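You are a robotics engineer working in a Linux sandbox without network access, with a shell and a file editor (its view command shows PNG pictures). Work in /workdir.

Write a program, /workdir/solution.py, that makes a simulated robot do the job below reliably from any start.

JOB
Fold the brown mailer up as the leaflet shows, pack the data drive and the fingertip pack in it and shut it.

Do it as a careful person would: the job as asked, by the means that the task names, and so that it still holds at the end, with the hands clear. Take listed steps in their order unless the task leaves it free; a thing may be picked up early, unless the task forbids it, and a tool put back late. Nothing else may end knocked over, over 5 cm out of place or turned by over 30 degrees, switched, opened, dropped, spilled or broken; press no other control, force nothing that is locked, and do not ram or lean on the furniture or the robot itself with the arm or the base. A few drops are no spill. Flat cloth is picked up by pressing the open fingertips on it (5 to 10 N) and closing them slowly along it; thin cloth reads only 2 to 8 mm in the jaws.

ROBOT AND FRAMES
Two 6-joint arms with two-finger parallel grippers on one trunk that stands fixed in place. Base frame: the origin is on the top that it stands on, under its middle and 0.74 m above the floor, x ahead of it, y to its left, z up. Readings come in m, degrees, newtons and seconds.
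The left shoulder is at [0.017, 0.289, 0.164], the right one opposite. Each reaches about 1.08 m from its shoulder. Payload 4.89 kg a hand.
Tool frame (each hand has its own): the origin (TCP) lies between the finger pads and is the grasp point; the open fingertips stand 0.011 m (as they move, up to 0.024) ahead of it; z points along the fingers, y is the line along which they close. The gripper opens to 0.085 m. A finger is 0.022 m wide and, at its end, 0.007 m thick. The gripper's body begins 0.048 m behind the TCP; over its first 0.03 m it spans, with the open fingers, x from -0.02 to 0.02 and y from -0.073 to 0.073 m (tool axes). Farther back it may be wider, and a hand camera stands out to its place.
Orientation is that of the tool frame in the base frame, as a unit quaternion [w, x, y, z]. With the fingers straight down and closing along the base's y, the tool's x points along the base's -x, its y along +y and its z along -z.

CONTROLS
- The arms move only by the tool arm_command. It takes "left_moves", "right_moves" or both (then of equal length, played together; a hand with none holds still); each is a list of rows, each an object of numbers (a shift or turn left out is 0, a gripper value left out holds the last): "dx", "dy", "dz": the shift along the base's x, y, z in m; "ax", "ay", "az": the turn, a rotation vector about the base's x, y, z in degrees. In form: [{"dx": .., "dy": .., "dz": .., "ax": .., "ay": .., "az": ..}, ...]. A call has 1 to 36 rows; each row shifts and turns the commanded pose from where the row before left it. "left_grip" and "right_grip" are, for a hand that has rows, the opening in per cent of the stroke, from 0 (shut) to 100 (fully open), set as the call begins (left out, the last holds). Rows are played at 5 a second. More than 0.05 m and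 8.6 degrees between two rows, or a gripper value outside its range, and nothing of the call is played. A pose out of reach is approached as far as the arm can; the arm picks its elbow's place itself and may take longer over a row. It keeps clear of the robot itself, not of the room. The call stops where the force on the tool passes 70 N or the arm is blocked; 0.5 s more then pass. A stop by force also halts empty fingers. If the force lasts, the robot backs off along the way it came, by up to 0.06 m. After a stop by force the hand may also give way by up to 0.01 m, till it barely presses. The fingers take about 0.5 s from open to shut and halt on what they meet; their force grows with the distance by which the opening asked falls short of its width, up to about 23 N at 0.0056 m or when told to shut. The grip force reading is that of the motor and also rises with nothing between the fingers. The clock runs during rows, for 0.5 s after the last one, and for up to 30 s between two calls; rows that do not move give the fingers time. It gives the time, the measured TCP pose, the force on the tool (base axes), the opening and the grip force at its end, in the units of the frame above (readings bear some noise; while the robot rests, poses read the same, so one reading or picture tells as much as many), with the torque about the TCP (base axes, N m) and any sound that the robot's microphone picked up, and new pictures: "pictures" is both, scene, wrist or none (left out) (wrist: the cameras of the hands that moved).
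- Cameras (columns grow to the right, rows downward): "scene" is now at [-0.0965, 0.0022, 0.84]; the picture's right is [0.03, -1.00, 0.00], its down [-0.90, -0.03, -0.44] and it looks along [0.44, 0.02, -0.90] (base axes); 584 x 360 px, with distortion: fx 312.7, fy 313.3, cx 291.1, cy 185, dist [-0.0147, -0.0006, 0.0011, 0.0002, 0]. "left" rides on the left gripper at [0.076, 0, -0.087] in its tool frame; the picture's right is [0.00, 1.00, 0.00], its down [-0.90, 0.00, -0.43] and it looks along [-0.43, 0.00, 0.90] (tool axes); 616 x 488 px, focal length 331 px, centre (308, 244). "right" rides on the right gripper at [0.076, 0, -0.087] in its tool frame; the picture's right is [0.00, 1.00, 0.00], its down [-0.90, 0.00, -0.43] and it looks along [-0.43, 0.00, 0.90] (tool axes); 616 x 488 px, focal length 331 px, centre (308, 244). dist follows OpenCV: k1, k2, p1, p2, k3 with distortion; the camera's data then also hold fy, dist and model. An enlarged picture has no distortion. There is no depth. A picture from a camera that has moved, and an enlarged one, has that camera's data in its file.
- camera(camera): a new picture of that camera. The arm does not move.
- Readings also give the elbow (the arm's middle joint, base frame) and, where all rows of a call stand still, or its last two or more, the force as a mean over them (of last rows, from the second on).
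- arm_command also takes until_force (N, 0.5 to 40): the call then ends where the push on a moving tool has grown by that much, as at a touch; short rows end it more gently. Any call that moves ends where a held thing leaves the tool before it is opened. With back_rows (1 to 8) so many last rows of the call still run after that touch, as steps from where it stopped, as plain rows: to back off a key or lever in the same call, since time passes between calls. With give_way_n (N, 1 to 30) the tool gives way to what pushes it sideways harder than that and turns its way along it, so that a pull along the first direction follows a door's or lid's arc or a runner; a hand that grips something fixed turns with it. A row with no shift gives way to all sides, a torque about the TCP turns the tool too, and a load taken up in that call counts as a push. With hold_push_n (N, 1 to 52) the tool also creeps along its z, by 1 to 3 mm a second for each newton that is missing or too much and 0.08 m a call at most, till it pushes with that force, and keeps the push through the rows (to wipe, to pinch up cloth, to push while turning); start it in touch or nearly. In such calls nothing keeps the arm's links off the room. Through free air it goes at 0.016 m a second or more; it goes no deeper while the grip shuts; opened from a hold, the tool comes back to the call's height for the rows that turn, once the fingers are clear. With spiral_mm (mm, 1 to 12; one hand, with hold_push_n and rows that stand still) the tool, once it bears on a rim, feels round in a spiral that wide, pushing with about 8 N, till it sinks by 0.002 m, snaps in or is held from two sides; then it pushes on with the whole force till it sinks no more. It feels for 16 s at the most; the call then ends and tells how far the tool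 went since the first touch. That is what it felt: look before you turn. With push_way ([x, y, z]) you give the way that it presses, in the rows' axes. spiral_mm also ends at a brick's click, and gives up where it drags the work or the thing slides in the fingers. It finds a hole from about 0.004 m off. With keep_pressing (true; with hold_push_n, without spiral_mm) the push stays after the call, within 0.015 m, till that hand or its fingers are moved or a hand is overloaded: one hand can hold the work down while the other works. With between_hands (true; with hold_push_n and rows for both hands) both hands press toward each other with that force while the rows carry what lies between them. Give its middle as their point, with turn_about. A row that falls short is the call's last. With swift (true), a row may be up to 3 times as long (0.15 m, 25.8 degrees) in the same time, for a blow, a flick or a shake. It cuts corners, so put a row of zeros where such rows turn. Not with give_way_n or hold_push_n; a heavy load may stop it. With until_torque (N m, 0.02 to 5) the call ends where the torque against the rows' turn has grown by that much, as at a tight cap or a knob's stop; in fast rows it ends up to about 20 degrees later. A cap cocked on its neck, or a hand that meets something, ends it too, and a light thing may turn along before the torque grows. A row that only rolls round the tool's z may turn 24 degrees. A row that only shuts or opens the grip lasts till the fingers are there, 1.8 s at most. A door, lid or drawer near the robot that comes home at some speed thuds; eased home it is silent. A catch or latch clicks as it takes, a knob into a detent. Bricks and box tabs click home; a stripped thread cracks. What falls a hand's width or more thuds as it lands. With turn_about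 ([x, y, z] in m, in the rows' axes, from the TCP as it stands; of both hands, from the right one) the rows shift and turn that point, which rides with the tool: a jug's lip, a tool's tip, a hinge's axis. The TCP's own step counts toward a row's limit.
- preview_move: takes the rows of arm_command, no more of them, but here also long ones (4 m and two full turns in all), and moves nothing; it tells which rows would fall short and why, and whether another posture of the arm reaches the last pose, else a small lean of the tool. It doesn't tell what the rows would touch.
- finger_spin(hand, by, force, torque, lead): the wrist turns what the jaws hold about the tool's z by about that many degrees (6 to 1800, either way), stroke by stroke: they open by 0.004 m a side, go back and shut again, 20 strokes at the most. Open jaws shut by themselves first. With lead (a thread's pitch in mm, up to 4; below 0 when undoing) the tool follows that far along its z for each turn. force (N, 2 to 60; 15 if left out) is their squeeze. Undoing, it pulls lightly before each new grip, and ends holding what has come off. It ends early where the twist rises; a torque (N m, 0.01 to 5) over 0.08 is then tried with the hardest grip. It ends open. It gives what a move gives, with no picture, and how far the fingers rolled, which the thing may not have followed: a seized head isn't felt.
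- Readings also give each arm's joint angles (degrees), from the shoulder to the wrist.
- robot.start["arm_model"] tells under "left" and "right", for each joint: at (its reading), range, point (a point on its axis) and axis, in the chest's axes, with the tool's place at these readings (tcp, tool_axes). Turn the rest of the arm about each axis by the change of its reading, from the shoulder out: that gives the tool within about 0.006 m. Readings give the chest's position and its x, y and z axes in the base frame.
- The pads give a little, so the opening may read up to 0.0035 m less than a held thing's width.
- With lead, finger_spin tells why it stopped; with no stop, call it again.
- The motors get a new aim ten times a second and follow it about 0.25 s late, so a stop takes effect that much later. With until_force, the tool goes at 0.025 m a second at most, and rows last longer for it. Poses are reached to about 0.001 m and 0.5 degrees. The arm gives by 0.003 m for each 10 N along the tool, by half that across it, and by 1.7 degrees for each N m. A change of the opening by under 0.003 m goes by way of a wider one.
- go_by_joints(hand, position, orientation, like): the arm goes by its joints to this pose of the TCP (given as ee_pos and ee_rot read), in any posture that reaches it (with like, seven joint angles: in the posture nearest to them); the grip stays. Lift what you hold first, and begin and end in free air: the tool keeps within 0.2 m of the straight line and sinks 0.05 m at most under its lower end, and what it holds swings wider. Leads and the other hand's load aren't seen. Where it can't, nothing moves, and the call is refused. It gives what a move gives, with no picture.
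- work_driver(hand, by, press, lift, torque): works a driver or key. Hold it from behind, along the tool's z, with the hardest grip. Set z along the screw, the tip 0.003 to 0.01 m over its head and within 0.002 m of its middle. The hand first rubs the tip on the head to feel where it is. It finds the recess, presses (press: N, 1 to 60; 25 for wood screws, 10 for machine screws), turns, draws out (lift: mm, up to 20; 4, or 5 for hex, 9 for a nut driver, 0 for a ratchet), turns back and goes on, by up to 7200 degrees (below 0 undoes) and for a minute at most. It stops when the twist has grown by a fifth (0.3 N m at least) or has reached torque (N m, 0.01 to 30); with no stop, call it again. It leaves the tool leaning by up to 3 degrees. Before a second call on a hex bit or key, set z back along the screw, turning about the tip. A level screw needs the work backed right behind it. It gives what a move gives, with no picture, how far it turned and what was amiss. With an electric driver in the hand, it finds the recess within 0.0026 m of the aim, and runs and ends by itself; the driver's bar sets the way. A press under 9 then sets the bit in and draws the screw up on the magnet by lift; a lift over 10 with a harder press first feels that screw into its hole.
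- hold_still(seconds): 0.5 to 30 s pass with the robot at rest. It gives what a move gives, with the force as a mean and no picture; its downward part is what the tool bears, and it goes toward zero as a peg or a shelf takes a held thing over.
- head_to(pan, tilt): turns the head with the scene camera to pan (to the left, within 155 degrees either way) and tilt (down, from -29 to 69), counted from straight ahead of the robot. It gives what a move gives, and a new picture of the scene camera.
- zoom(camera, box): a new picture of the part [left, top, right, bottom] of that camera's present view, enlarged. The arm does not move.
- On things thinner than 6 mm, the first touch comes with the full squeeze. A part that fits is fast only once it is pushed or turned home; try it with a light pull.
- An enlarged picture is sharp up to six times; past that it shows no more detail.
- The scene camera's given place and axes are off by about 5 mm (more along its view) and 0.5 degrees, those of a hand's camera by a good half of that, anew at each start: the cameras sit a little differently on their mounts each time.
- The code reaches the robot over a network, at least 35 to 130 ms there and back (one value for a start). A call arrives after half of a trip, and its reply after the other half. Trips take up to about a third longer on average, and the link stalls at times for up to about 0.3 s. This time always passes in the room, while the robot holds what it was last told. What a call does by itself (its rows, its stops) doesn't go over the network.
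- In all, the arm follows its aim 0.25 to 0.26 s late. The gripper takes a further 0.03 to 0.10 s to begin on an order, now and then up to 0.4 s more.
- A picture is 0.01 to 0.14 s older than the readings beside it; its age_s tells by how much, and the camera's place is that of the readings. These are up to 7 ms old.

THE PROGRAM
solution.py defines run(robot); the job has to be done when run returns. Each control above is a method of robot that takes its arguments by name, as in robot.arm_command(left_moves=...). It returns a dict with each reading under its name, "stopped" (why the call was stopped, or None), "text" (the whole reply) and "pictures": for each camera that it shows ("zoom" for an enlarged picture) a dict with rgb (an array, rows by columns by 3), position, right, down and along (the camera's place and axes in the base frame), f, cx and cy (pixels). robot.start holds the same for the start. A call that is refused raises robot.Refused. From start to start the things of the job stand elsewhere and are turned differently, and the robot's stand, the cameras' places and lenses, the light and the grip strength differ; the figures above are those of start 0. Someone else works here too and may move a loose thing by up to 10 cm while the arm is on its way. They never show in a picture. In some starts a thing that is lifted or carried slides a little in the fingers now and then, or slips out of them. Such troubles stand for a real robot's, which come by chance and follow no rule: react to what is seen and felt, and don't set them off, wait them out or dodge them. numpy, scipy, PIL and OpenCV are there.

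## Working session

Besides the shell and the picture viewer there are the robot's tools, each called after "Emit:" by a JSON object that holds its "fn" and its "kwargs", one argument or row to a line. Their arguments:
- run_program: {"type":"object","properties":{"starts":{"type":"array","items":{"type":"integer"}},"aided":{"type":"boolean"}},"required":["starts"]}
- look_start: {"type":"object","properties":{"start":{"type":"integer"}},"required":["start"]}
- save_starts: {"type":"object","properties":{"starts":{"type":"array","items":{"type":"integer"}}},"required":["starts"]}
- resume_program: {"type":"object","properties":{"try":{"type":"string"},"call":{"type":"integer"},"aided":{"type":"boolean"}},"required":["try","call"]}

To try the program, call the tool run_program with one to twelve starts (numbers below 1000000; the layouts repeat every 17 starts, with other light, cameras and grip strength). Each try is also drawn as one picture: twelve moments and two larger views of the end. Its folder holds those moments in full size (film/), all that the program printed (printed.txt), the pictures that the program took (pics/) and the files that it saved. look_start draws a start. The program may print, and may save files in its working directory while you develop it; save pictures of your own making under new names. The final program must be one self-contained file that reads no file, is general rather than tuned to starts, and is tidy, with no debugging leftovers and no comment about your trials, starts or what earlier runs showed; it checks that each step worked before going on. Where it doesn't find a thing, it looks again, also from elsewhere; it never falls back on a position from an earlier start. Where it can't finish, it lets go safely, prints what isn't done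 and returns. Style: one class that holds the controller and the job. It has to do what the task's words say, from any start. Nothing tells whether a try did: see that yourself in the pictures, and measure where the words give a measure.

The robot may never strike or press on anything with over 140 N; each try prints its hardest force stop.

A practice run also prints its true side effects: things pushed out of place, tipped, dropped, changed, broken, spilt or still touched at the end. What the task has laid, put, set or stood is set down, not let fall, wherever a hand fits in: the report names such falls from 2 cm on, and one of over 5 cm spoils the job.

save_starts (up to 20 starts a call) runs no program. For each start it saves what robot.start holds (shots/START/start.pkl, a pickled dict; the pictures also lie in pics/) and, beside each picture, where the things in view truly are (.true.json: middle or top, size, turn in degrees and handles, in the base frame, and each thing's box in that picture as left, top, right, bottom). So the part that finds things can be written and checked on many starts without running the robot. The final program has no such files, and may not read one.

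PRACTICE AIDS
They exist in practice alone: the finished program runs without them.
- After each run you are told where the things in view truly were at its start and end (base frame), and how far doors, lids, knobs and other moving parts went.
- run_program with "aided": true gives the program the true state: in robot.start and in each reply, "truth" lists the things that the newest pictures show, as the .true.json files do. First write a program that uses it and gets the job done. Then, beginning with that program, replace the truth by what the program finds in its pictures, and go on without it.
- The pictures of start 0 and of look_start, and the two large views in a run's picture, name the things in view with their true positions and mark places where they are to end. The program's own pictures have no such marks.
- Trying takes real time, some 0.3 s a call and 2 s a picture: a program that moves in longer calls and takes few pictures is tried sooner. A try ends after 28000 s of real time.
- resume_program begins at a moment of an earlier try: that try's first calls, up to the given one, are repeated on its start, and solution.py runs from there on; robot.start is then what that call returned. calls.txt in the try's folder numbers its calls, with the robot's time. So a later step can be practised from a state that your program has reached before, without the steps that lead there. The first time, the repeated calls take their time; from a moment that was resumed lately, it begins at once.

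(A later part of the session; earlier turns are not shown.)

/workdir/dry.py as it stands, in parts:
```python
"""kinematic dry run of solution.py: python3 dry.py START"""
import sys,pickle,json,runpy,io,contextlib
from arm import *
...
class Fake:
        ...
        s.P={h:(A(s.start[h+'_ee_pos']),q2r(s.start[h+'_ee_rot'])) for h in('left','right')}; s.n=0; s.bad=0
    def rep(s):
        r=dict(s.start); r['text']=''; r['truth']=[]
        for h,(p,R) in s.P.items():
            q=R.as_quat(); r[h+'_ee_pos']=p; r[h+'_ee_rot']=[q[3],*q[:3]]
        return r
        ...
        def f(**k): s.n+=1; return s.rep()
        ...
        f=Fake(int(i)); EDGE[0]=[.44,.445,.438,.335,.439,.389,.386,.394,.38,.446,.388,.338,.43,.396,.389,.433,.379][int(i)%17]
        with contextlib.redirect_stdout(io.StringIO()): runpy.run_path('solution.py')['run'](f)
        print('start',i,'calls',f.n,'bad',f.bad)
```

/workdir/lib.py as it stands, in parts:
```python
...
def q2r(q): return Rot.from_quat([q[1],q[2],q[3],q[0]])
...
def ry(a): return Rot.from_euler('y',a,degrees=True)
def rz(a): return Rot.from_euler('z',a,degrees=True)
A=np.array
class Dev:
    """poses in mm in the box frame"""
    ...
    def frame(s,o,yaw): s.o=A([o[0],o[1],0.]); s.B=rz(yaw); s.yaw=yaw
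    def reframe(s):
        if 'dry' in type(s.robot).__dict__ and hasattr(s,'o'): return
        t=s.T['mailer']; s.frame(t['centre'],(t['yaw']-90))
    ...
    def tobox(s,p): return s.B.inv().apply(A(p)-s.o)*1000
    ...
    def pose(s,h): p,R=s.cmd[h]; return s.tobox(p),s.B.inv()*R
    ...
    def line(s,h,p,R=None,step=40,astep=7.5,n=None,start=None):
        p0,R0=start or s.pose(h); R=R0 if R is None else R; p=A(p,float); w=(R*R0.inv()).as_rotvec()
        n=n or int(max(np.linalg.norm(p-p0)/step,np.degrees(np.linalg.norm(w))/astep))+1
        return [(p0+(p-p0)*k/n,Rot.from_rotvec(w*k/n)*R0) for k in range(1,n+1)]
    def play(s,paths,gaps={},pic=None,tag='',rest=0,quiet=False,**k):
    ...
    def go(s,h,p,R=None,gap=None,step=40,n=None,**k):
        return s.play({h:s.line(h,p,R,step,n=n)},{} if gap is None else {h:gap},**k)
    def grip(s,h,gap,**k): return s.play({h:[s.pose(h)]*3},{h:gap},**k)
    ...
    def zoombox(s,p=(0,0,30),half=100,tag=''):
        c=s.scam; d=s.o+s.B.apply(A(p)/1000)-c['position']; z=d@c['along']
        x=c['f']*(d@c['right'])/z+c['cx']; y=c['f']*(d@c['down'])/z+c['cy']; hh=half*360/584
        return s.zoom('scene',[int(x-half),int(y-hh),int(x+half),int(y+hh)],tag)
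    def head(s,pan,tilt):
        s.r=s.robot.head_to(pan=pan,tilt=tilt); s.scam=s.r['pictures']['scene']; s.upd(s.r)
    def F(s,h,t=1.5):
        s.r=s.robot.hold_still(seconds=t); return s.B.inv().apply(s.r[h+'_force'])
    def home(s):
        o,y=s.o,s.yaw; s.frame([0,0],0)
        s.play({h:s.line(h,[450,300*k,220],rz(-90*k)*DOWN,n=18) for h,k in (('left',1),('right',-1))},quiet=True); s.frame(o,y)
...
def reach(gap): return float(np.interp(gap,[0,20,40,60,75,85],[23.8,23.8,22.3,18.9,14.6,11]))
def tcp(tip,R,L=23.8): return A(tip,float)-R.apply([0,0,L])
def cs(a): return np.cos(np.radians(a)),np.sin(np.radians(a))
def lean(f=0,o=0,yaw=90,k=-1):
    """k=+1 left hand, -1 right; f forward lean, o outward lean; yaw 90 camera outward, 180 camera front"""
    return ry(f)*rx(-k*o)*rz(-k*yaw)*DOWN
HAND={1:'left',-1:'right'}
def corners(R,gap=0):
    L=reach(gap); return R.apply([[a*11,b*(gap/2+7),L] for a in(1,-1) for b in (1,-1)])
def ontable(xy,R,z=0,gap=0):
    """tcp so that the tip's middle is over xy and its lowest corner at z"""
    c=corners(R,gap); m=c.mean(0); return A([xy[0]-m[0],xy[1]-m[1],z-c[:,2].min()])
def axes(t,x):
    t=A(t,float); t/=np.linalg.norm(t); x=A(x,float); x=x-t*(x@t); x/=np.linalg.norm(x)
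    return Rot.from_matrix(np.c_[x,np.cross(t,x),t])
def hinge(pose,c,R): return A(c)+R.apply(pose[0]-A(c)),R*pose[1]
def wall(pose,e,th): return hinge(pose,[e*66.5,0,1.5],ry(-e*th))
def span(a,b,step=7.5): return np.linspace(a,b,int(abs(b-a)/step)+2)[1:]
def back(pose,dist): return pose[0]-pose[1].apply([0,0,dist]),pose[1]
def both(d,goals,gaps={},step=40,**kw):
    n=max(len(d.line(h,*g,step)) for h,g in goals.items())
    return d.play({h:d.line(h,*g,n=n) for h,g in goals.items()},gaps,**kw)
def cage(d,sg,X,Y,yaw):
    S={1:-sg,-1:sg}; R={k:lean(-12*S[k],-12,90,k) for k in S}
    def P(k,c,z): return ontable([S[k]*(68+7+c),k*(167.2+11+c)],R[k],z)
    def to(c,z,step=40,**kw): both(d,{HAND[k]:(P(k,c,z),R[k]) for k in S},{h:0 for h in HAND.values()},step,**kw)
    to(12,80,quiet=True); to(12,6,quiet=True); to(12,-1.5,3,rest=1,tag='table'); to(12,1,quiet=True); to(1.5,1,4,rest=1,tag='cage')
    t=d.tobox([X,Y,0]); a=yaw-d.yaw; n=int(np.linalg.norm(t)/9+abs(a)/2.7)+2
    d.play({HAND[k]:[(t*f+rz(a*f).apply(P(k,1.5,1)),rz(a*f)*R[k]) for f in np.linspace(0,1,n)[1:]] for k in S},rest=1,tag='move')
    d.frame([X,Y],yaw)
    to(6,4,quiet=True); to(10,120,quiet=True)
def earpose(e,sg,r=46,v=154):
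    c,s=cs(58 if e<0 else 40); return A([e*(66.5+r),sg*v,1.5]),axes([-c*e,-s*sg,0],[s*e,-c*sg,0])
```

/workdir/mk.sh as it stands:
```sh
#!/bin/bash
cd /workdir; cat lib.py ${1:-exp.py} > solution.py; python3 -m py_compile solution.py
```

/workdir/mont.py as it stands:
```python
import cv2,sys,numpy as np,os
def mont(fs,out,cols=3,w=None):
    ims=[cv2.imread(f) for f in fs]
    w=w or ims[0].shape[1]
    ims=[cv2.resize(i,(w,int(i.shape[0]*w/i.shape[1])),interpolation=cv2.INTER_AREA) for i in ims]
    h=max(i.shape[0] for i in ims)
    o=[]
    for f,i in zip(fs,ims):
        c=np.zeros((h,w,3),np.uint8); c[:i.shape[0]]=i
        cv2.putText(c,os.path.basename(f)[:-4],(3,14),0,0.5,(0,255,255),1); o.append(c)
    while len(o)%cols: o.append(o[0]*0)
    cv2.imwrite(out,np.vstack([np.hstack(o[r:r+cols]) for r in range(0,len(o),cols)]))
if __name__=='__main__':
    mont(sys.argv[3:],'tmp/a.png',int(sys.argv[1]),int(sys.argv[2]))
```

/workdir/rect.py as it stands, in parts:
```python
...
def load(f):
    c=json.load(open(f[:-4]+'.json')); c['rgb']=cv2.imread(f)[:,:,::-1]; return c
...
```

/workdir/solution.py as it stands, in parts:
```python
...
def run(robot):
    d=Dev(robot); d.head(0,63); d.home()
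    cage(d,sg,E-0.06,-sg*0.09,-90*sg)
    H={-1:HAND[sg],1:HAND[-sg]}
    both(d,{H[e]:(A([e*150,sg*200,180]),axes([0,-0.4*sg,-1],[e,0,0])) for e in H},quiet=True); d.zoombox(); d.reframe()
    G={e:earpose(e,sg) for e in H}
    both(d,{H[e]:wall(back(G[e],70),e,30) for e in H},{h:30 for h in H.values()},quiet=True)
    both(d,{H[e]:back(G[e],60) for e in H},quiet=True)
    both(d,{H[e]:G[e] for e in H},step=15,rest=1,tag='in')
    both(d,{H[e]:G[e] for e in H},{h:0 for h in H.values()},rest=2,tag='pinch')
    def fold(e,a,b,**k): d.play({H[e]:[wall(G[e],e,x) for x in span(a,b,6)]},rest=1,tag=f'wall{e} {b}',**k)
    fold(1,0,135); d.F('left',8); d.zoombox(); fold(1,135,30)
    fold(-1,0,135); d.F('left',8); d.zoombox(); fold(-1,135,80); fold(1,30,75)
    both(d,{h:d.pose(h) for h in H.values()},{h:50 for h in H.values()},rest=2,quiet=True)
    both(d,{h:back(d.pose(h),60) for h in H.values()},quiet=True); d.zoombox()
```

Emit:
{"fn": "run_program", "kwargs": {
  "starts": [11],
  "aided": true
}}

```text
start 11: the program ran to its end; ended at 79 s after 29 calls; force stops 0; side effects: none; picture: runs/020_start11/film.png
truly, at the start (base frame, m): brown mailer middle [0.17, -0.001, 0.002], turned 79.0 degrees; data drive middle [0.241, -0.348, 0.008], turned 160.0 degrees; brown mailer inside top [0.166, 0.0, 0.003], turned 79.0 degrees; fingertip pack middle [0.04, 0.245, 0.01], turned 109.0 degrees
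truly, at the end (base frame, m): brown mailer middle [0.253, -0.073, 0.002], turned 10.0 degrees; data drive middle [0.241, -0.348, 0.008], turned 160.0 degrees; brown mailer inside top [0.252, -0.069, 0.003], turned 10.0 degrees; fingertip pack middle [0.073, 0.279, 0.01], turned 166.0 degrees; brown mailer right back ear middle [0.373, 0.024, 0.031], turned to -0.5 degrees (shut 90.0, open 0.0); brown mailer right front ear middle [0.399, -0.127, 0.029], turned to 0.0 degrees (shut 90.0, open 0.0); brown mailer right lid wing middle [0.355, 0.045, 0.127], turned to 0.3 degrees (shut 90.0, open 0.0); brown mailer right inner wall middle [0.459, -0.037, -0.001], turned to 0.1 degrees (shut 90.0, open 0.0); brown mailer right wall top middle [0.425, -0.043, 0.0], turned to -0.0 degrees (shut 90.0, open 0.0); brown mailer right outer wall middle [0.391, -0.049, 0.001], turned to -1.6 degrees (shut 90.0, open 0.0); brown mailer front wall middle [0.267, -0.151, 0.03], turned to 65.6 degrees (shut 90.0, open 0.0); brown mailer back wall middle [0.24, 0.001, 0.032], turned to 75.5 degrees (shut 90.0, open 0.0); brown mailer lid middle [0.236, 0.025, 0.125], turned to -0.1 degrees (shut 90.0, open 0.0); brown mailer tuck flap middle [0.232, 0.048, 0.215], turned to 0.0 degrees (shut 90.0, open 0.0); brown mailer left lid wing middle [0.117, 0.005, 0.127], turned to 0.0 degrees (shut 90.0, open 0.0); brown mailer left front ear middle [0.134, -0.173, 0.029], turned to -0.2 degrees (shut 90.0, open 0.0)
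truly, parts that move: brown mailer right front ear turns from 90 (shut) to 0 (open) degrees: -0 at the start, -0.3 to 1.4 on the way, 0 at the end; brown mailer right inner wall turns from 90 (shut) to 0 (open) degrees: 0 at the start, 0 to 0.1 on the way, 0.1 at the end; brown mailer left front ear turns from 90 (shut) to 0 (open) degrees: -0 at the start, -0.2 to -0 on the way, -0.2 at the end; brown mailer right wall top turns from 90 (shut) to 0 (open) degrees: 0 at the start, 0 to 0 on the way, -0 at the end; brown mailer right outer wall turns from 90 (shut) to 0 (open) degrees: 0 at the start, -1.8 to 0 on the way, -1.6 at the end; brown mailer left inner wall turns from 90 (shut) to 0 (open) degrees: 0 at the start, 0 to 0 on the way, 0 at the end; brown mailer front wall turns from 90 (shut) to 0 (open) degrees: 0 at the start, -0.3 to 134.3 on the way, 65.6 at the end; brown mailer left wall top turns from 90 (shut) to 0 (open) degrees: 0 at the start, 0 to 0.3 on the way, 0.3 at the end
11s table: L[-82.3 186.1  25.7] err[-0.2  0.9  0.7] F[-0.7  1.1  7. ] g0.2 R[  81.6 -185.1   26. ] err[-0.5  0.1  1. ] F[-0.8  0.4  2.1] g0.0 
13s cage: L[-72.3 175.6  26.7] err[-0.7  0.9 -0.8] F[-0.7 -0.7 -0.1] g0.2 R[  70.3 -174.8   27.7] err[-1.3 -0.   0.2] F[ 0.2 -0.2  0.1] g0.0 
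24s move: L[277.5  36.4  26.6] err[-0.5  0.1 -0.9] F[-0.3 -0.2  0.1] g0.2 R[ -38.8 -171.1   28.5] err[-0.9 -0.1  1. ] F[-0.1 -0.6  2.7] g0.0 
   T  [box [-17. -21.   2.] yaw 10 tilt 0] ROW=-2
36s in: L[-114.1  154.6    0.8] err[-1.6  0.6 -0.7] F[ 0.5 -0.5  0.2] g29.9 R[113.4 153.4   1.9] err[ 0.9 -0.6  0.4] F[ 0.9 -0.1  0.3] g30.0 
37s pinch: L[-114.2  154.5    1.2] err[-1.7  0.5 -0.3] F[-1.1 -0.1  2.9] g3.2 R[113.3 153.6   1.9] F[ 0.  -0.4  0.4] g2.8 
43s wall1 135: R[ 34.2 153.1  35.1] err[ 0.2 -0.9  1.1] F[-1.7  0.8  1.5] g3.2 
   T  FW=134 [box [-0.2 -1.   2. ] yaw 0 tilt 0] ROW=-2
56s wall1 30: R[106.9 153.7  25.3] err[ 0.6 -0.3  0.8] F[ 0.4 -0.5  0.4] g2.9 
61s wall-1 135: L[-34.3 155.   35.1] err[-0.3  1.   1.1] F[3.1 0.9 5.1] g2.8 
   T  BW=134 FW=30 [box [-2.1 -0.6  4. ] yaw -1 tilt 1] RBE=-2 RFE=1 ROW=-2
73s wall-1 80: L[-75.5 154.5  48.2] err[-1.   0.5  1.4] F[0.4 0.3 6.9] g3.4 
76s wall1 75: R[ 78.7 153.4  46.3] F[ 0.2 -0.   1.8] g2.9 
   T  BW=76 FW=66 [box [-0.2 -1.   2. ] yaw 0 tilt 0] ROW=-2
```

View /workdir/runs/020_start11/film.png

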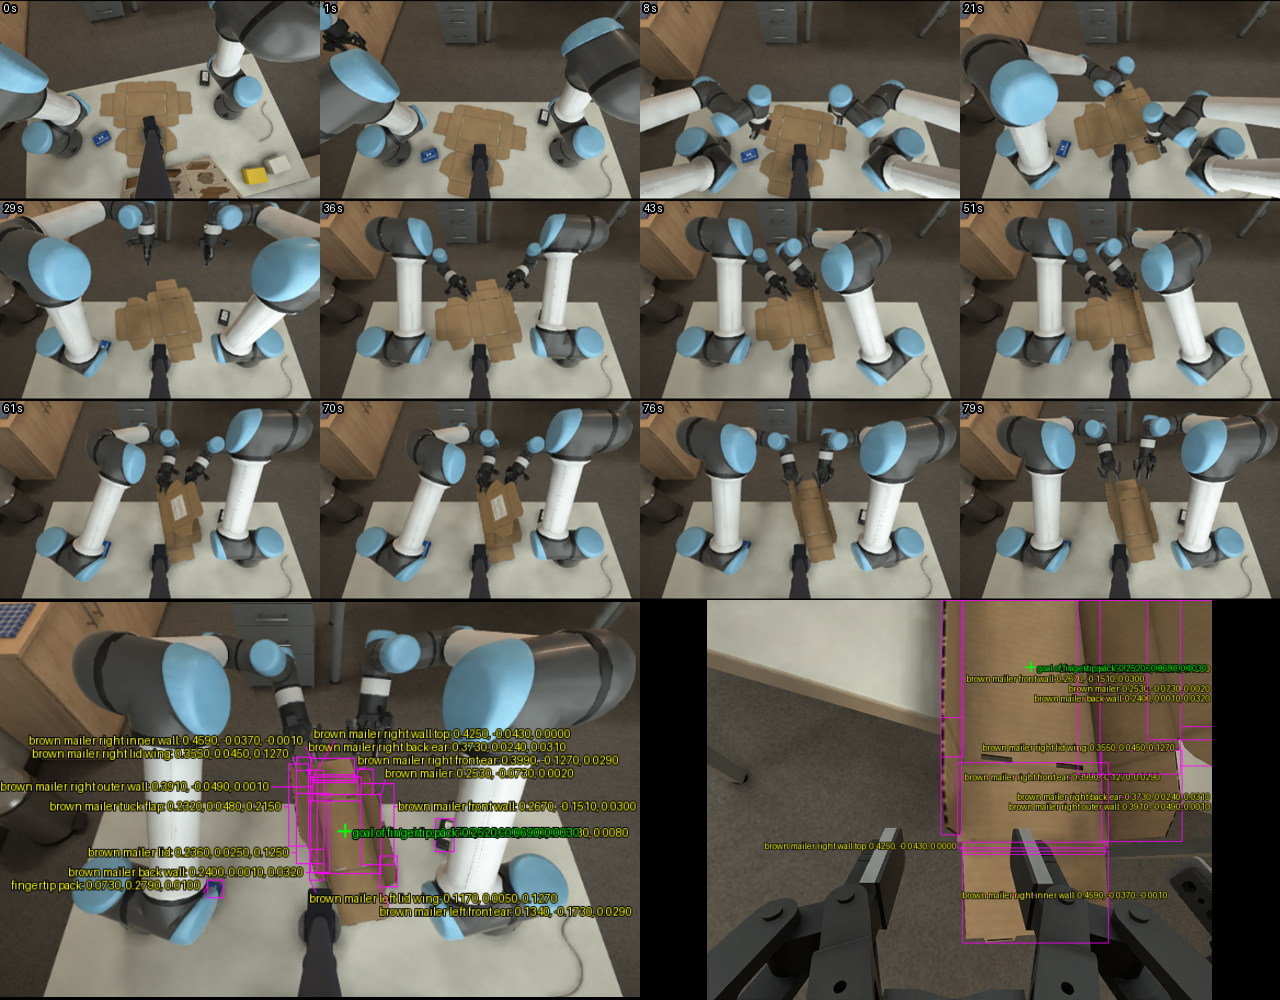

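```bash
cd /workdir
cat >> lib.py <<'E'
def Rw(sg,lam,mu=0):
    c,s=cs(lam); cm,sm=cs(mu); return axes([-sm,-sg*s*cm,-c*cm],[1,0,0])
def touch(p,n,R,gap=0):
    """tcp so that the tip touches the plane through p with outer normal n, its middle over p"""
    c=corners(R,gap); m=c.mean(0); return A(p)-m+A(n)*(-((c-m)@A(n)).min()),R
def earpush(e,sg,a,th,R,r=42,h=32,off=0):
    # flat coordinates: ear folds up about the line v=sg*105.2
    c,s=cs(a); p=A([e*(66.5+h),sg*(105.2+r*c),1.5+r*s]); n=A([0,sg*s,-c])
    W=ry(-e*th); p=hinge((p+n*(1.5+off),W),[e*66.5,0,1.5],W)[0]
    return touch(p,W.apply(n),R)
def vfold(sg,u,b,g,a=90,push=0):
    """open fingertips on outer and inner wall"""
    def dr(x): c,s=cs(x); return A([c,s])
    H2=A([108,1.5])+63.3*dr(a); H3=H2+6.7*dr(a+b/2)
    q0=H2+1.5*dr(a-90); p0=H3+1.5*dr(a+b-90)
    rho=(g-np.linalg.norm(p0-q0))/(2*cs(b/2)[0]) if b<170 else 42
    rho=min(rho,52)
    m=(q0-rho*dr(a)+p0+rho*dr(a+b))/2; R=Rw(sg,180-a-b/2)
    return tcp([u,sg*m[0],m[1]],R,reach(g)-push),R
E
cat > exp.py <<'E'
sg=1
def ears(d,W,sg,TH):
    for e in (-1,1):
        th=TH[e]
        def R(a): return Rw(sg,np.interp(a,[0,45,110,150],[45,45,10,0]),np.interp(a,[60,130],[0,10])) if e<0 else Rw(sg,np.interp(a,[0,100],[20,0]),0)
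        s=earpush(e,sg,0,th,R(0),off=12)
        d.go(W,s[0]+[0,sg*50,70],s[1],gap=0,quiet=True); d.go(W,*s,quiet=True)
        d.play({W:[earpush(e,sg,a,th,R(a)) for a in span(0,155,7)]},rest=1,tag='ear'); d.F(W,6); d.zoombox()
        d.play({W:[earpush(e,sg,a,th,R(a)) for a in span(155,60,10)]},quiet=True)
        d.go(W,d.pose(W)[0]+[0,sg*30,50],quiet=True); d.zoombox()
def side(d,W,sg):
    def up(a,off=0):
        c,s=cs(a); n=A([0,sg*s,-c]); return touch(A([30,sg*(108+40*c),1.5+40*s])+n*(1.5+off),n,Rw(sg,np.interp(a,[0,60],[110,90])))
    d.go(W,[30,sg*290,60],Rw(sg,70),quiet=True); d.go(W,[30,sg*300,-70],Rw(sg,110),quiet=True)
    d.go(W,*up(0,25),quiet=True)
    d.play({W:[up(a) for a in span(0,90,6)]},rest=1,tag='raise'); d.F(W,3); d.zoombox()
    p,R=d.pose(W); d.play({W:d.line(W,p+[0,0,15],R,n=2)},{W:50},quiet=True)
    d.go(W,*vfold(sg,15,0,80),gap=80,n=5,rest=1,tag='open'); d.zoombox()
    for g,b0,b1 in ((80,0,50),(80,50,90),(55,90,122),(36,122,146),(24,146,160),(15,160,172),(7,172,180)):
        d.play({W:[vfold(sg,15,b,g) for b in np.linspace(b0,b1,8)]},{W:g},rest=1,tag=f'v{b1}'); d.zoombox()
    d.grip(W,0,tag='shut'); d.grip(W,40,quiet=True); d.up(W,70); d.zoombox()
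def run(robot):
    d=Dev(robot); d.head(0,63)
    W=HAND[sg]; F=HAND[-sg]
    def hold(th,up=0): return wall(back((A([66.5+44,-sg*55,1.5]),axes([-1,sg*0.2,0],[0,-sg,0])),up),1,th)
    d.go(W,[-100,sg*260,150],Rw(sg,45),quiet=True)
    d.go(F,d.pose(F)[0]+[0,0,50],quiet=True)
    d.go(F,*hold(68,80),gap=50,quiet=True); d.go(F,*hold(68),quiet=True); d.grip(F,0,tag='hold')
    d.play({F:[hold(a) for a in span(68,89)]},rest=1,tag='fw')
    ears(d,W,sg,{1:89,-1:77})
    side(d,W,sg)
E
python3 - <<'E'
s=open('/workdir/dry.py').read()
s=s.replace("    def rep(s):","""    def resume(s,spec):
        import re
        o,yaw,L,R=eval(spec); s.start['truth']=[dict(name='brown mailer',centre=[o[0],o[1],0],yaw=yaw+90,tilt=0)]
        for h,p in(('left',L),('right',R)): s.P[h]=(A(p),q2r([0,0,1,0]))
        t=s.start['truth']; s.start=s.rep(); s.start['truth']=t
    def rep(s):""")
s=s.replace("        with contextlib","        if 'AT' in os.environ: f.resume(os.environ['AT'])\n        with contextlib").replace("import sys,","import os,sys,")
open('/workdir/dry.py','w').write(s)
E
./mk.sh; AT="(0.253,-0.073),-80,(0.45,0.1,0.15),(0.45,-0.2,0.15)" python3 dry.py 11
```

```text
start 11 calls 51 bad 6call 4 line [28] ['right elbow', "right own ('sh', 'cam')"] {'left': array([492.,  71., 150.]), 'right': array([ 203., -196.,  115.])}
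call 5 line [28] ['right elbow', "right own ('sh', 'cam')", "right own ('base', 'w1')"] {'left': array([492.,  71., 150.]), 'right': array([ 213., -164.,   42.])}
call 6 line [28] ['right elbow', "right own ('base', 'w1')"] {'left': array([492.,  71., 150.]), 'right': array([ 213., -164.,   42.])}
call 7 line [29] ['right elbow', "right own ('base', 'w1')"] {'left': array([492.,  71., 150.]), 'right': array([ 211., -149.,   45.])}
call 25 line [31, 14] ['left unreachable'] {'left': array([554., -50., -70.]), 'right': array([ 211., -149.,   45.])}
call 26 line [31, 15] ['left unreachable'] {'left': array([426., -73., -40.]), 'right': array([ 211., -149.,   45.])}
```

```bash
cd /workdir; cat >> lib.py <<'E'
def carry(d,hands,X,Y,yaw,step=12,**kw):
    t=d.tobox([X,Y,0]); a=yaw-d.yaw; n=int(np.linalg.norm(t)/step+abs(a)/4)+2
    d.play({h:[(t*f+rz(a*f).apply(d.pose(h)[0]),rz(a*f)*d.pose(h)[1]) for f in np.linspace(0,1,n)[1:]] for h in hands},rest=1,tag='carry',**kw)
    d.frame([X,Y],yaw)
E
python3 - <<'E'
s=open('exp.py').read()
s=s.replace("A([66.5+44,-sg*55,1.5]),axes([-1,sg*0.2,0],[0,-sg,0])","A([66.5+44,-sg*50,1.5]),axes([-1,0,0],[0,-sg,0])")
s=s.replace("    ears(d,W","    carry(d,[F],0.255,0,-50*sg); d.zoombox()\n    ears(d,W")
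s=s.replace("[-100,sg*260,150]","[-100,sg*280,200]")
s=s.replace("d.go(W,[30,sg*300,-70],Rw(sg,110),quiet=True)","d.go(W,[30,sg*285,-50],Rw(sg,100),quiet=True)").replace("[110,90]","[100,90]")
open('exp.py','w').write(s)
E
./mk.sh; AT="(0.253,-0.073),-80,(0.45,0.1,0.15),(0.45,-0.2,0.15)" python3 dry.py 11
```

```text
start 11 calls 53 bad 3call 5 line [28] ['right elbow'] {'left': array([511.,  74., 200.]), 'right': array([ 218., -163.,   42.])}
call 6 line [28] ['right elbow'] {'left': array([511.,  74., 200.]), 'right': array([ 218., -163.,   42.])}
call 7 line [29] ['right elbow'] {'left': array([511.,  74., 200.]), 'right': array([ 215., -148.,   45.])}
```

```bash
cd /workdir; sed -i 's/hold(68,80),gap=50/hold(82,80),gap=60/; s/hold(68)/hold(82)/; s/span(68,89)/span(82,89)/' exp.py; ./mk.sh; AT="(0.253,-0.073),-80,(0.45,0.1,0.15),(0.45,-0.2,0.15)" python3 dry.py 11
```

```text
start 11 calls 53 bad 0
```

Emit:
{"fn": "resume_program", "kwargs": {
  "try": "020_start11",
  "call": 29,
  "aided": true
}}

```text
start 11: the program ran to its end; ended at 108 s after 11 calls; force stops 0; side effects: lab mailer on the floor; picture: runs/021_start11/film.png
truly, at the start (base frame, m): brown mailer middle [0.17, -0.001, 0.002], turned 79.0 degrees; data drive middle [0.241, -0.348, 0.008], turned 160.0 degrees; brown mailer inside top [0.166, 0.0, 0.003], turned 79.0 degrees; fingertip pack middle [0.04, 0.245, 0.01], turned 109.0 degrees
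truly, at the end (base frame, m): brown mailer middle [0.615, 0.096, -0.717], turned 128.0 degrees; data drive middle [0.241, -0.348, 0.008], turned 160.0 degrees; brown mailer inside top [0.618, 0.099, -0.718], turned 128.0 degrees; fingertip pack middle [0.069, 0.278, 0.01], turned 163.0 degrees
truly, parts that move: brown mailer right front ear turns from 90 (shut) to 0 (open) degrees: -0 at the start, -0 to -0 on the way, 0 at the end; brown mailer right inner wall turns from 90 (shut) to 0 (open) degrees: 0 at the start, -0.3 to 0 on the way, -0.3 at the end; brown mailer left front ear turns from 90 (shut) to 0 (open) degrees: -0 at the start, -0 to 0.1 on the way, 0.1 at the end; brown mailer right wall top turns from 90 (shut) to 0 (open) degrees: 0 at the start, -1.8 to 0.9 on the way, 0.8 at the end; brown mailer right outer wall turns from 90 (shut) to 0 (open) degrees: 0 at the start, -2.1 to 88.7 on the way, 78 at the end; brown mailer left inner wall turns from 90 (shut) to 0 (open) degrees: 0 at the start, 0 to 0 on the way, 0 at the end; brown mailer front wall turns from 90 (shut) to 0 (open) degrees: 0 at the start, 0 to 1.2 on the way, 1.1 at the end; brown mailer left wall top turns from 90 (shut) to 0 (open) degrees: 0 at the start, 0 to 0.7 on the way, 0.7 at the end
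93s hold: R[ 72.7 -49.8  45.1] F[-1.3 -0.7 -0.3] g0.0 
94s fw: R[ 67.4 -49.5  44.9] F[ 0.7  0.5 -0.2] g0.0 
106s carry: R[-389.9   77.5   45.5] F[ 0.8  0.4 -0.2] g0.0 
   T  [box [ 157.9  337.5 -717. ] yaw 88 tilt 171]
108s : L[-122.2  246.4  197.9] F[ 0.5 -0.3  0.5] g0.0 left hand OOR: row 1 (row 1: joint 6 at its end (1 is at the shoulder); short by 0.006 m and 5.0 degrees)
```

```bash
cd /workdir; ls runs/021_start11/film | head -20; python3 mont.py 4 330 $(ls runs/021_start11/film/*.png | head -8)
```

```text
00_0s.png
01_6s.png
02_21s.png
03_29s.png
04_43s.png
05_51s.png
06_70s.png
07_75s.png
08_85s.png
09_90s.png
10_108s.png
11_108s.png
```

View /workdir/tmp/a.png

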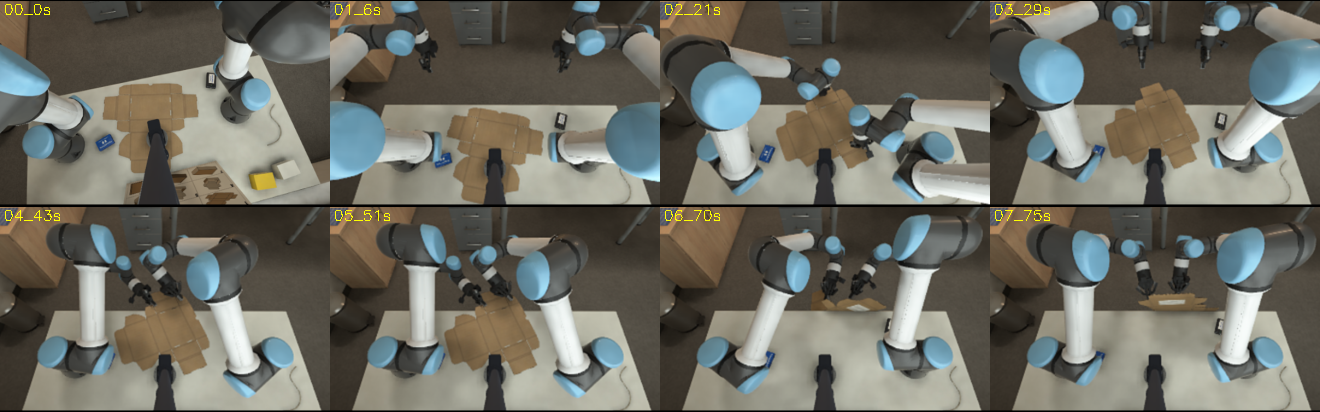

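```bash
cd /workdir; python3 - <<'E'
s=open('lib.py').read()
a=s.index("def cage("); b=s.index("def earpose")
s=s[:a]+'''def cage(d,sg,X,Y,yaw,log=False):
    S={1:-sg,-1:sg}; R={k:lean(-10*S[k],-10,90,k) for k in S}
    def P(k,c,z): return ontable([S[k]*(68+7+c),k*(167.2+11+c)],R[k],z)
    def to(c,z,step=40,**kw): both(d,{HAND[k]:(P(k,c,z),R[k]) for k in S},{h:0 for h in HAND.values()},step,**kw)
    to(12,80,quiet=True); to(12,6,quiet=True); to(12,-2,3,rest=1,quiet=True)
    z0={k:d.r[HAND[k]+'_ee_pos'][2]*1000-P(k,0,0)[2] for k in S}; print('z0',z0)
    to(1.5,-0.3,3,rest=1,quiet=True)
    t=d.tobox([X,Y,0]); a=yaw-d.yaw; n=int((np.linalg.norm(t)/8+abs(a)/2.4)/8)+1; z={k:-0.3 for k in S}; o=''
    for i in range(n):
        d.play({HAND[k]:[(t*f+rz(a*f).apply(P(k,1.5,z[k])),rz(a*f)*R[k]) for f in np.linspace(i/n,(i+1)/n,9)[1:]] for k in S},quiet=True)
        for k in S:
            m=d.r[HAND[k]+'_ee_pos'][2]*1000-P(k,0,0)[2]; f=d.r[HAND[k]+'_force'][2]
            z[k]=np.clip(z[k]+(max(f-2,0)/2.7 if f>1.5 else -(m+0.3))*0.7,-2.5,1.5); o+=f' {m:.1f}/{f:.0f}'
        o+=' |'
    print(o)
    d.frame([X,Y],yaw)
    to(6,4,quiet=True); to(10,120,quiet=True)
'''+s[b:]
s+='''def walls(d,sg,X,Y):
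    H={-1:HAND[sg],1:HAND[-sg]}
    both(d,{H[e]:(A([e*150,sg*200,180]),axes([0,-0.4*sg,-1],[e,0,0])) for e in H},quiet=True); d.zoombox(); d.reframe()
    G={e:earpose(e,sg) for e in H}
    both(d,{H[e]:wall(back(G[e],70),e,30) for e in H},{h:30 for h in H.values()},quiet=True)
    both(d,{H[e]:back(G[e],60) for e in H},quiet=True)
    both(d,{H[e]:G[e] for e in H},step=15,rest=1,quiet=True)
    both(d,{H[e]:G[e] for e in H},{h:0 for h in H.values()},rest=2,tag='pinch')
    def fold(e,a,b,**k): d.play({H[e]:[wall(G[e],e,x) for x in span(a,b,6)]},rest=1,quiet=True,**k)
    fold(1,0,135); d.F('left',8); fold(1,135,50)
    fold(-1,0,135); d.F('left',8); fold(-1,135,80); fold(1,50,75)
    carry(d,H.values(),X,Y,-90*sg,quiet=True)
    both(d,{h:d.pose(h) for h in H.values()},{h:50 for h in H.values()},rest=2,quiet=True)
    both(d,{h:back(d.pose(h),60) for h in H.values()},quiet=True); d.zoombox()
'''
open('lib.py','w').write(s)
s=open('exp.py').read()
s=s.replace("    d=Dev(robot); d.head(0,63)\n","    d=Dev(robot); d.head(0,63); d.home()\n    cage(d,sg,0.275,-sg*0.09,-90*sg); walls(d,sg,0.265,0); d.reframe()\n")
open('exp.py','w').write(s)
E
./mk.sh; python3 dry.py 11
```

```text
start 11 calls 84 bad 1call 25 line [24] ['arms cam/knuck'] {'left': array([429., -56.,  34.]), 'right': array([ 429., -186.,   37.])}
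```

```bash
cd /workdir; sed -i 's/fold(1,135,50)/fold(1,135,40)/; s/fold(1,50,75)/fold(1,40,75)/' lib.py; ./mk.sh; python3 dry.py 11
```

```text
start 11 calls 84 bad 0
```

Emit:
{"fn": "run_program", "kwargs": {
  "starts": [11],
  "aided": true
}}

```text
start 11: the program ran to its end; ended at 177 s after 84 calls; force stops 4, the hardest at 93 N; side effects: lab mailer front is still touched; picture: runs/022_start11/film.png
truly, at the start (base frame, m): brown mailer middle [0.17, -0.001, 0.002], turned 79.0 degrees; data drive middle [0.241, -0.348, 0.008], turned 160.0 degrees; brown mailer inside top [0.166, 0.0, 0.003], turned 79.0 degrees; fingertip pack middle [0.04, 0.245, 0.01], turned 109.0 degrees
truly, at the end (base frame, m): brown mailer middle [0.256, 0.003, 0.002], turned 40.0 degrees; data drive middle [0.241, -0.348, 0.008], turned 160.0 degrees; brown mailer inside top [0.254, 0.006, 0.003], turned 40.0 degrees; fingertip pack middle [0.073, 0.282, 0.01], turned 168.0 degrees; brown mailer front wall middle [0.3, -0.048, 0.033], turned to 88.7 degrees (shut 90.0, open 0.0); brown mailer right inner wall middle [0.355, 0.087, 0.081], turned to 63.9 degrees (shut 90.0, open 0.0); brown mailer left front ear middle [0.197, -0.135, 0.032], turned to -0.6 degrees (shut 90.0, open 0.0); brown mailer right front ear middle [0.36, 0.042, 0.033], turned to 91.2 degrees (shut 90.0, open 0.0); brown mailer left outer wall middle [0.149, -0.087, 0.002], turned to 0.6 degrees (shut 90.0, open 0.0); brown mailer right lid wing middle [0.283, 0.158, 0.126], turned to 0.1 degrees (shut 90.0, open 0.0); brown mailer right outer wall middle [0.354, 0.086, 0.026], turned to 51.6 degrees (shut 90.0, open 0.0); brown mailer right back ear middle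 [0.308, 0.107, 0.039], turned to 87.1 degrees (shut 90.0, open 0.0); brown mailer left wall top middle [0.123, -0.11, 0.002], turned to 0.1 degrees (shut 90.0, open 0.0); brown mailer back wall middle [0.208, 0.06, 0.032], turned to 74.5 degrees (shut 90.0, open 0.0); brown mailer lid middle [0.191, 0.08, 0.125], turned to -0.3 degrees (shut 90.0, open 0.0); brown mailer left back ear middle [0.105, -0.027, 0.031], turned to -0.6 degrees (shut 90.0, open 0.0)
truly, parts that move: brown mailer right front ear turns from 90 (shut) to 0 (open) degrees: -0 at the start, -0 to 154.8 on the way, 91.2 at the end; brown mailer left front ear turns from 90 (shut) to 0 (open) degrees: -0 at the start, -0.7 to -0 on the way, -0.6 at the end; brown mailer right inner wall turns from 90 (shut) to 0 (open) degrees: 0 at the start, 0 to 111.6 on the way, 63.9 at the end; brown mailer right wall top turns from 90 (shut) to 0 (open) degrees: 0 at the start, -0.1 to 34.9 on the way, 15.7 at the end; brown mailer right outer wall turns from 90 (shut) to 0 (open) degrees: 0 at the start, -2.1 to 90.9 on the way, 51.6 at the end; brown mailer left inner wall turns from 90 (shut) to 0 (open) degrees: 0 at the start, 0 to 0 on the way, -0 at the end; brown mailer front wall turns from 90 (shut) to 0 (open) degrees: 0 at the start, -0.1 to 134.7 on the way, 88.7 at the end; brown mailer left wall top turns from 90 (shut) to 0 (open) degrees: 0 at the start, 0 to 0.1 on the way, 0.1 at the end
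3  2. ] yaw 0 tilt 0] RBE=87 RFE=155
   T  BW=69 FW=89 [box [-1.5  1.3  2. ] yaw 0 tilt 0] RBE=87 RFE=91
147s raise: L[ 28.8 133.3  39.5] err[-1.2 -0.  -2. ] F[-0.5  5.1 -0.8] g0.1 
   T  BW=69 FW=89 [box [-1.4 -0.1  2. ] yaw 0 tilt 0] RBE=90 RFE=91 RIW=1 ROW=90 RWT=1
154s open: L[ 14.1 123.3  65.8] err[-0.9  1.  -2.4] F[ 0.4  2.8 -1.5] g80.9 
   T  BW=69 FW=89 [box [-2.2  0.5  2. ] yaw 1 tilt 0] RBE=89 RFE=91 RIW=2 ROW=88 RWT=2
157s v50: L[ 13.4 104.2  65.1] err[-1.6 -0.  -1.6] F[0.6 3.  0.8] g80.9 
   T  BW=69 FW=89 [box [-2.2  0.5  2. ] yaw 1 tilt 0] RBE=96 RFE=92 RIW=13 ROW=90 RWT=35
159s v90: L[13.8 91.6 52.4] err[-1.2  1.3  0.6] F[0.7 1.3 9. ] g82.7 
   T  BW=69 FW=89 [box [-1.4 -0.1  2. ] yaw 1 tilt 0] RBE=93 RFE=96 RIW=74 ROW=91 RWT=19
162s v122: L[14.4 97.2 63.5] err[-0.6  2.1 15.2] aerr2.6 F[-7.   2.9 44.4] g60.3 
   T  BW=70 FW=89 [box [-1.4 -0.1  2. ] yaw 1 tilt 0] RBE=92 RFE=106 RIW=95 ROW=91 RWT=8
165s v146: L[ 15.8 100.6  75.6] F[-1.1  1.2 13.3] g38.1 stops so far: 1, the hardest at 76 N | stopped in row 9 (left hand): the force on the tool passed its limit at 76 N (the readings are from after the stop); the commanded pose is now the measured one
   T  BW=72 FW=89 [box [-1.5  1.3  2. ] yaw 0 tilt 0] RBE=90 RFE=91 RIW=96 ROW=90 RWT=10
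167s v160: L[ 16.4 100.7  77.3] F[-0.6  1.8  6.7] g32.9 stops so far: 2, the hardest at 76 N | stopped in row 8 (left hand): the force on the tool passed its limit at 76 N (the readings are from after the stop); the commanded pose is now the measured one
   T  BW=73 FW=89 [box [-0.8  0.6  2. ] yaw 0 tilt 0] RBE=90 RFE=91 RIW=103 ROW=90 RWT=10
170s v172: L[ 16.6 101.1  78.9] F[0.7 1.5 2.9] g29.6 stops so far: 3, the hardest at 93 N | stopped in row 8 (left hand): the force on the tool passed its limit at 93 N (the readings are from after the stop); the commanded pose is now the measured one
   T  BW=74 FW=89 [box [-1.   3.5  2. ] yaw 0 tilt 0] RBE=90 RFE=91 RIW=106 ROW=90 RWT=12
171s v180: L[ 17.3 101.4  78.8] F[-2.2  0.3  5.7] g27.7 stops so far: 4, the hardest at 93 N | stopped in row 2 (left hand): the force on the tool passed its limit at 75 N (the readings are from after the stop); the commanded pose is now the measured one
   T  BW=74 FW=89 [box [-0.2  2.8  2. ] yaw 0 tilt 0] RBE=90 RFE=91 RIW=108 ROW=90 RWT=12
173s shut: L[ 16.7 102.3  78.8] err[-0.6  0.9  0. ] F[0.1 3.3 5.1] g25.7 stops so far: 4, the hardest at 93 N
   T  BW=74 FW=89 [box [-1.7  2.7  2. ] yaw 0 tilt 0] RBE=87 RFE=91 RIW=64 ROW=52 RWT=16
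```

```bash
cd /workdir; head -n 22 runs/022_start11/printed.txt | cut -c1-220; python3 mont.py 4 380 $(ls runs/022_start11/pics/*zoom.png | tail -12 | head -8); cut -c1-30 runs/022_start11/calls.txt | tail -32 | tr '\n' ';'
```

```text
z0 {1: np.float64(-0.7789902193120071), -1: np.float64(-0.5789902193120007)}
 -0.5/6 -0.3/-0 | -0.6/-1 -0.5/-0 | -0.2/1 -0.4/0 | -0.4/0 -0.3/0 | -0.2/-1 -0.5/-0 | 0.0/-0 -0.4/1 | -0.3/0 -0.2/1 |
   T  [box [-21. -14.   2.] yaw 8 tilt 0] ROW=-2
42s pinch: L[-113.5  153.4    0.9] err[-1.  -0.6 -0.6] F[-0.2  0.4  6.8] g3.2 R[112.5 152.8   1.3] err[-0.  -1.2 -0.2] F[-0.7  0.2 -0.2] g2.9 
   T  BW=76 FW=75 [box [ 1. -1.  2.] yaw 0 tilt 0] ROW=-2
95s hold: R[ 72.4 -51.2  44.4] err[-0.2 -1.2 -0.7] F[0.3 0.1 0.5] g3.0 
96s fw: R[ 66.4 -51.1  46.2] err[-0.9 -1.1  0.7] F[ 0.4 -0.2  1. ] g3.0 
99s carry: R[82.  -5.2 45.3] err[-0.7 -1.1 -0.2] F[ 0.3  0.1 -0.2] g3.0 
   T  BW=71 FW=89 [box [-1.5  1.3  2. ] yaw 0 tilt 0]
108s ear: L[-41.4  71.8  61.4] err[-1.2 -1.1 -1.5] F[ 0.3 -0.5 -0.1] g0.1 
   T  BW=70 FW=88 [box [-2.2  0.5  2. ] yaw 0 tilt 0] RBE=148
   T  BW=69 FW=89 [box [-1.5  1.3  2. ] yaw 0 tilt 0] RBE=87
127s ear: L[34.3 72.9 56.2] err[-1.9 -0.3 -1.6] F[-1.1  0.   0. ] g0.1 
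   T  BW=69 FW=89 [box [-1.5  1.3  2. ] yaw 0 tilt 0] RBE=87 RFE=155
   T  BW=69 FW=89 [box [-1.5  1.3  2. ] yaw 0 tilt 0] RBE=87 RFE=91
147s raise: L[ 28.8 133.3  39.5] err[-1.2 -0.  -2. ] F[-0.5  5.1 -0.8] g0.1 
   T  BW=69 FW=89 [box [-1.4 -0.1  2. ] yaw 0 tilt 0] RBE=90 RFE=91 RIW=1 ROW=90 RWT=1
154s open: L[ 14.1 123.3  65.8] err[-0.9  1.  -2.4] F[ 0.4  2.8 -1.5] g80.9 
   T  BW=69 FW=89 [box [-2.2  0.5  2. ] yaw 1 tilt 0] RBE=89 RFE=91 RIW=2 ROW=88 RWT=2
157s v50: L[ 13.4 104.2  65.1] err[-1.6 -0.  -1.6] F[0.6 3.  0.8] g80.9 
   T  BW=69 FW=89 [box [-2.2  0.5  2. ] yaw 1 tilt 0] RBE=96 RFE=92 RIW=13 ROW=90 RWT=35
159s v90: L[13.8 91.6 52.4] err[-1.2  1.3  0.6] F[0.7 1.3 9. ] g82.7 
53 133.5 s zoom;54 136.2 s arm_command;55 137.2 s arm_command;56 137.4 s zoom;57 139.8 s arm_command;58 141.5 s arm_command;59 142.8 s arm_command;60 146.8 s arm_command;61 150.4 s hold_still;62 150.6 s zoom;63 152.1 s arm_command;64 154.0 s arm_command;65 154.2 s zoom;66 156.6 s arm_command;67 156.7 s zoom;68 159.2 s arm_command;69 159.3 s zoom;70 162.3 s arm_command;71 162.4 s zoom;72 164.8 s arm_command;73 164.9 s zoom;74 167.2 s arm_command;75 167.3 s zoom;76 169.5 s arm_command;77 169.6 s zoom;78 170.7 s arm_command;79 170.8 s zoom;80 172.6 s arm_command;81 174.1 s arm_command;82 175.3 s arm_command;83 176.4 s arm_command;84 176.5 s zoom;
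```

View /workdir/tmp/a.png

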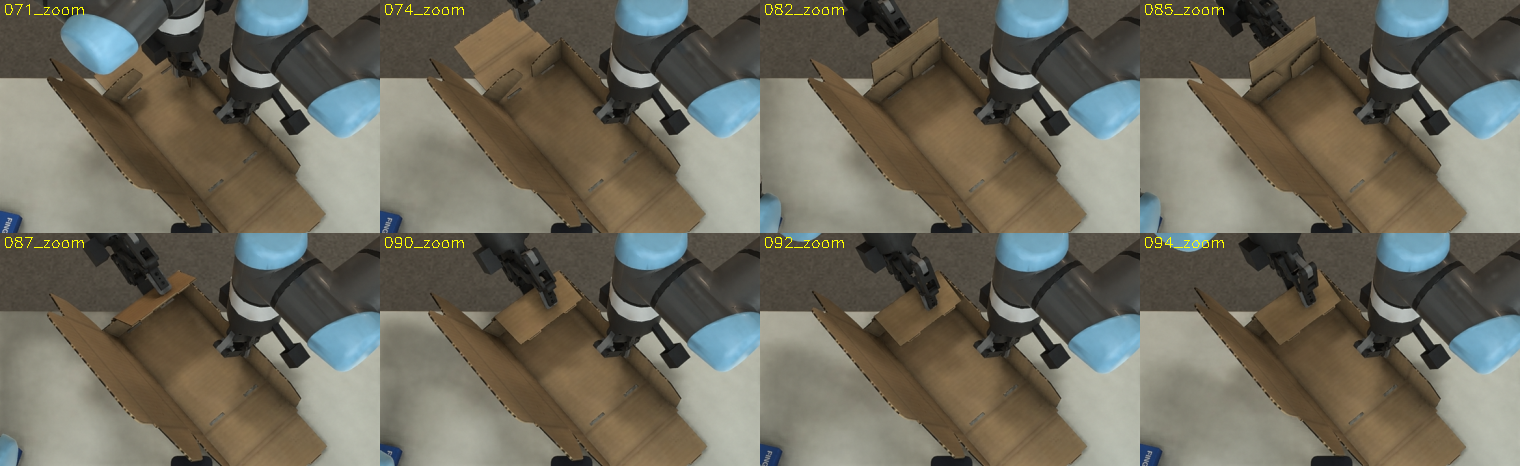

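```bash
cd /workdir; ls runs/022_start11/film/; python3 - <<'E'
import cv2,numpy as np,json
fs=['085','087','090','092']
o=[]
for f in fs:
    im=cv2.imread(f'runs/022_start11/pics/{f}_zoom.png'); h,w=im.shape[:2]
    o.append(cv2.resize(im[int(h*.02):int(h*.6),int(w*.2):int(w*.62)],(420,360),interpolation=cv2.INTER_CUBIC))
cv2.imwrite('tmp/a.png',np.clip(np.hstack(o)*1.5,0,255).astype('uint8')); print(h,w)
E
ls runs/022_start11/pics | tail -5
```

```text
00_0s.png
01_9s.png
02_22s.png
03_41s.png
04_57s.png
05_75s.png
06_89s.png
07_101s.png
08_114s.png
09_142s.png
10_159s.png
11_177s.png
359 584
099_zoom.png
101_zoom.json
101_zoom.png
106_zoom.json
106_zoom.png
```

View /workdir/tmp/a.png

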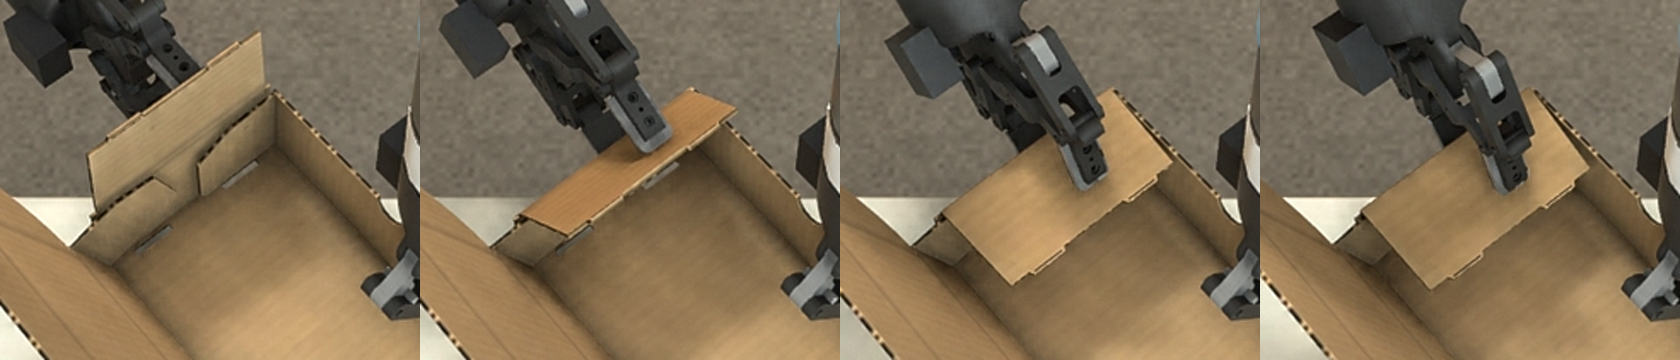

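```bash
cd /workdir; python3 mont.py 2 700 runs/022_start11/pics/090_zoom.png runs/022_start11/film/10_159s.png; python3 -c "
import json;print(json.load(open('/workdir/shots/0/pics/000_left.json')))" | cut -c1-400
```

```text
{'position': [0.4712, 0.1197, 0.3851], 'right': [-0.0007, 1.0, -0.0013], 'down': [0.9023, 0.0012, 0.4312], 'along': [0.4312, -0.0008, -0.9023], 'f': 330.7, 'cx': 308.0, 'cy': 244.0, 'age_s': 0.117}
```

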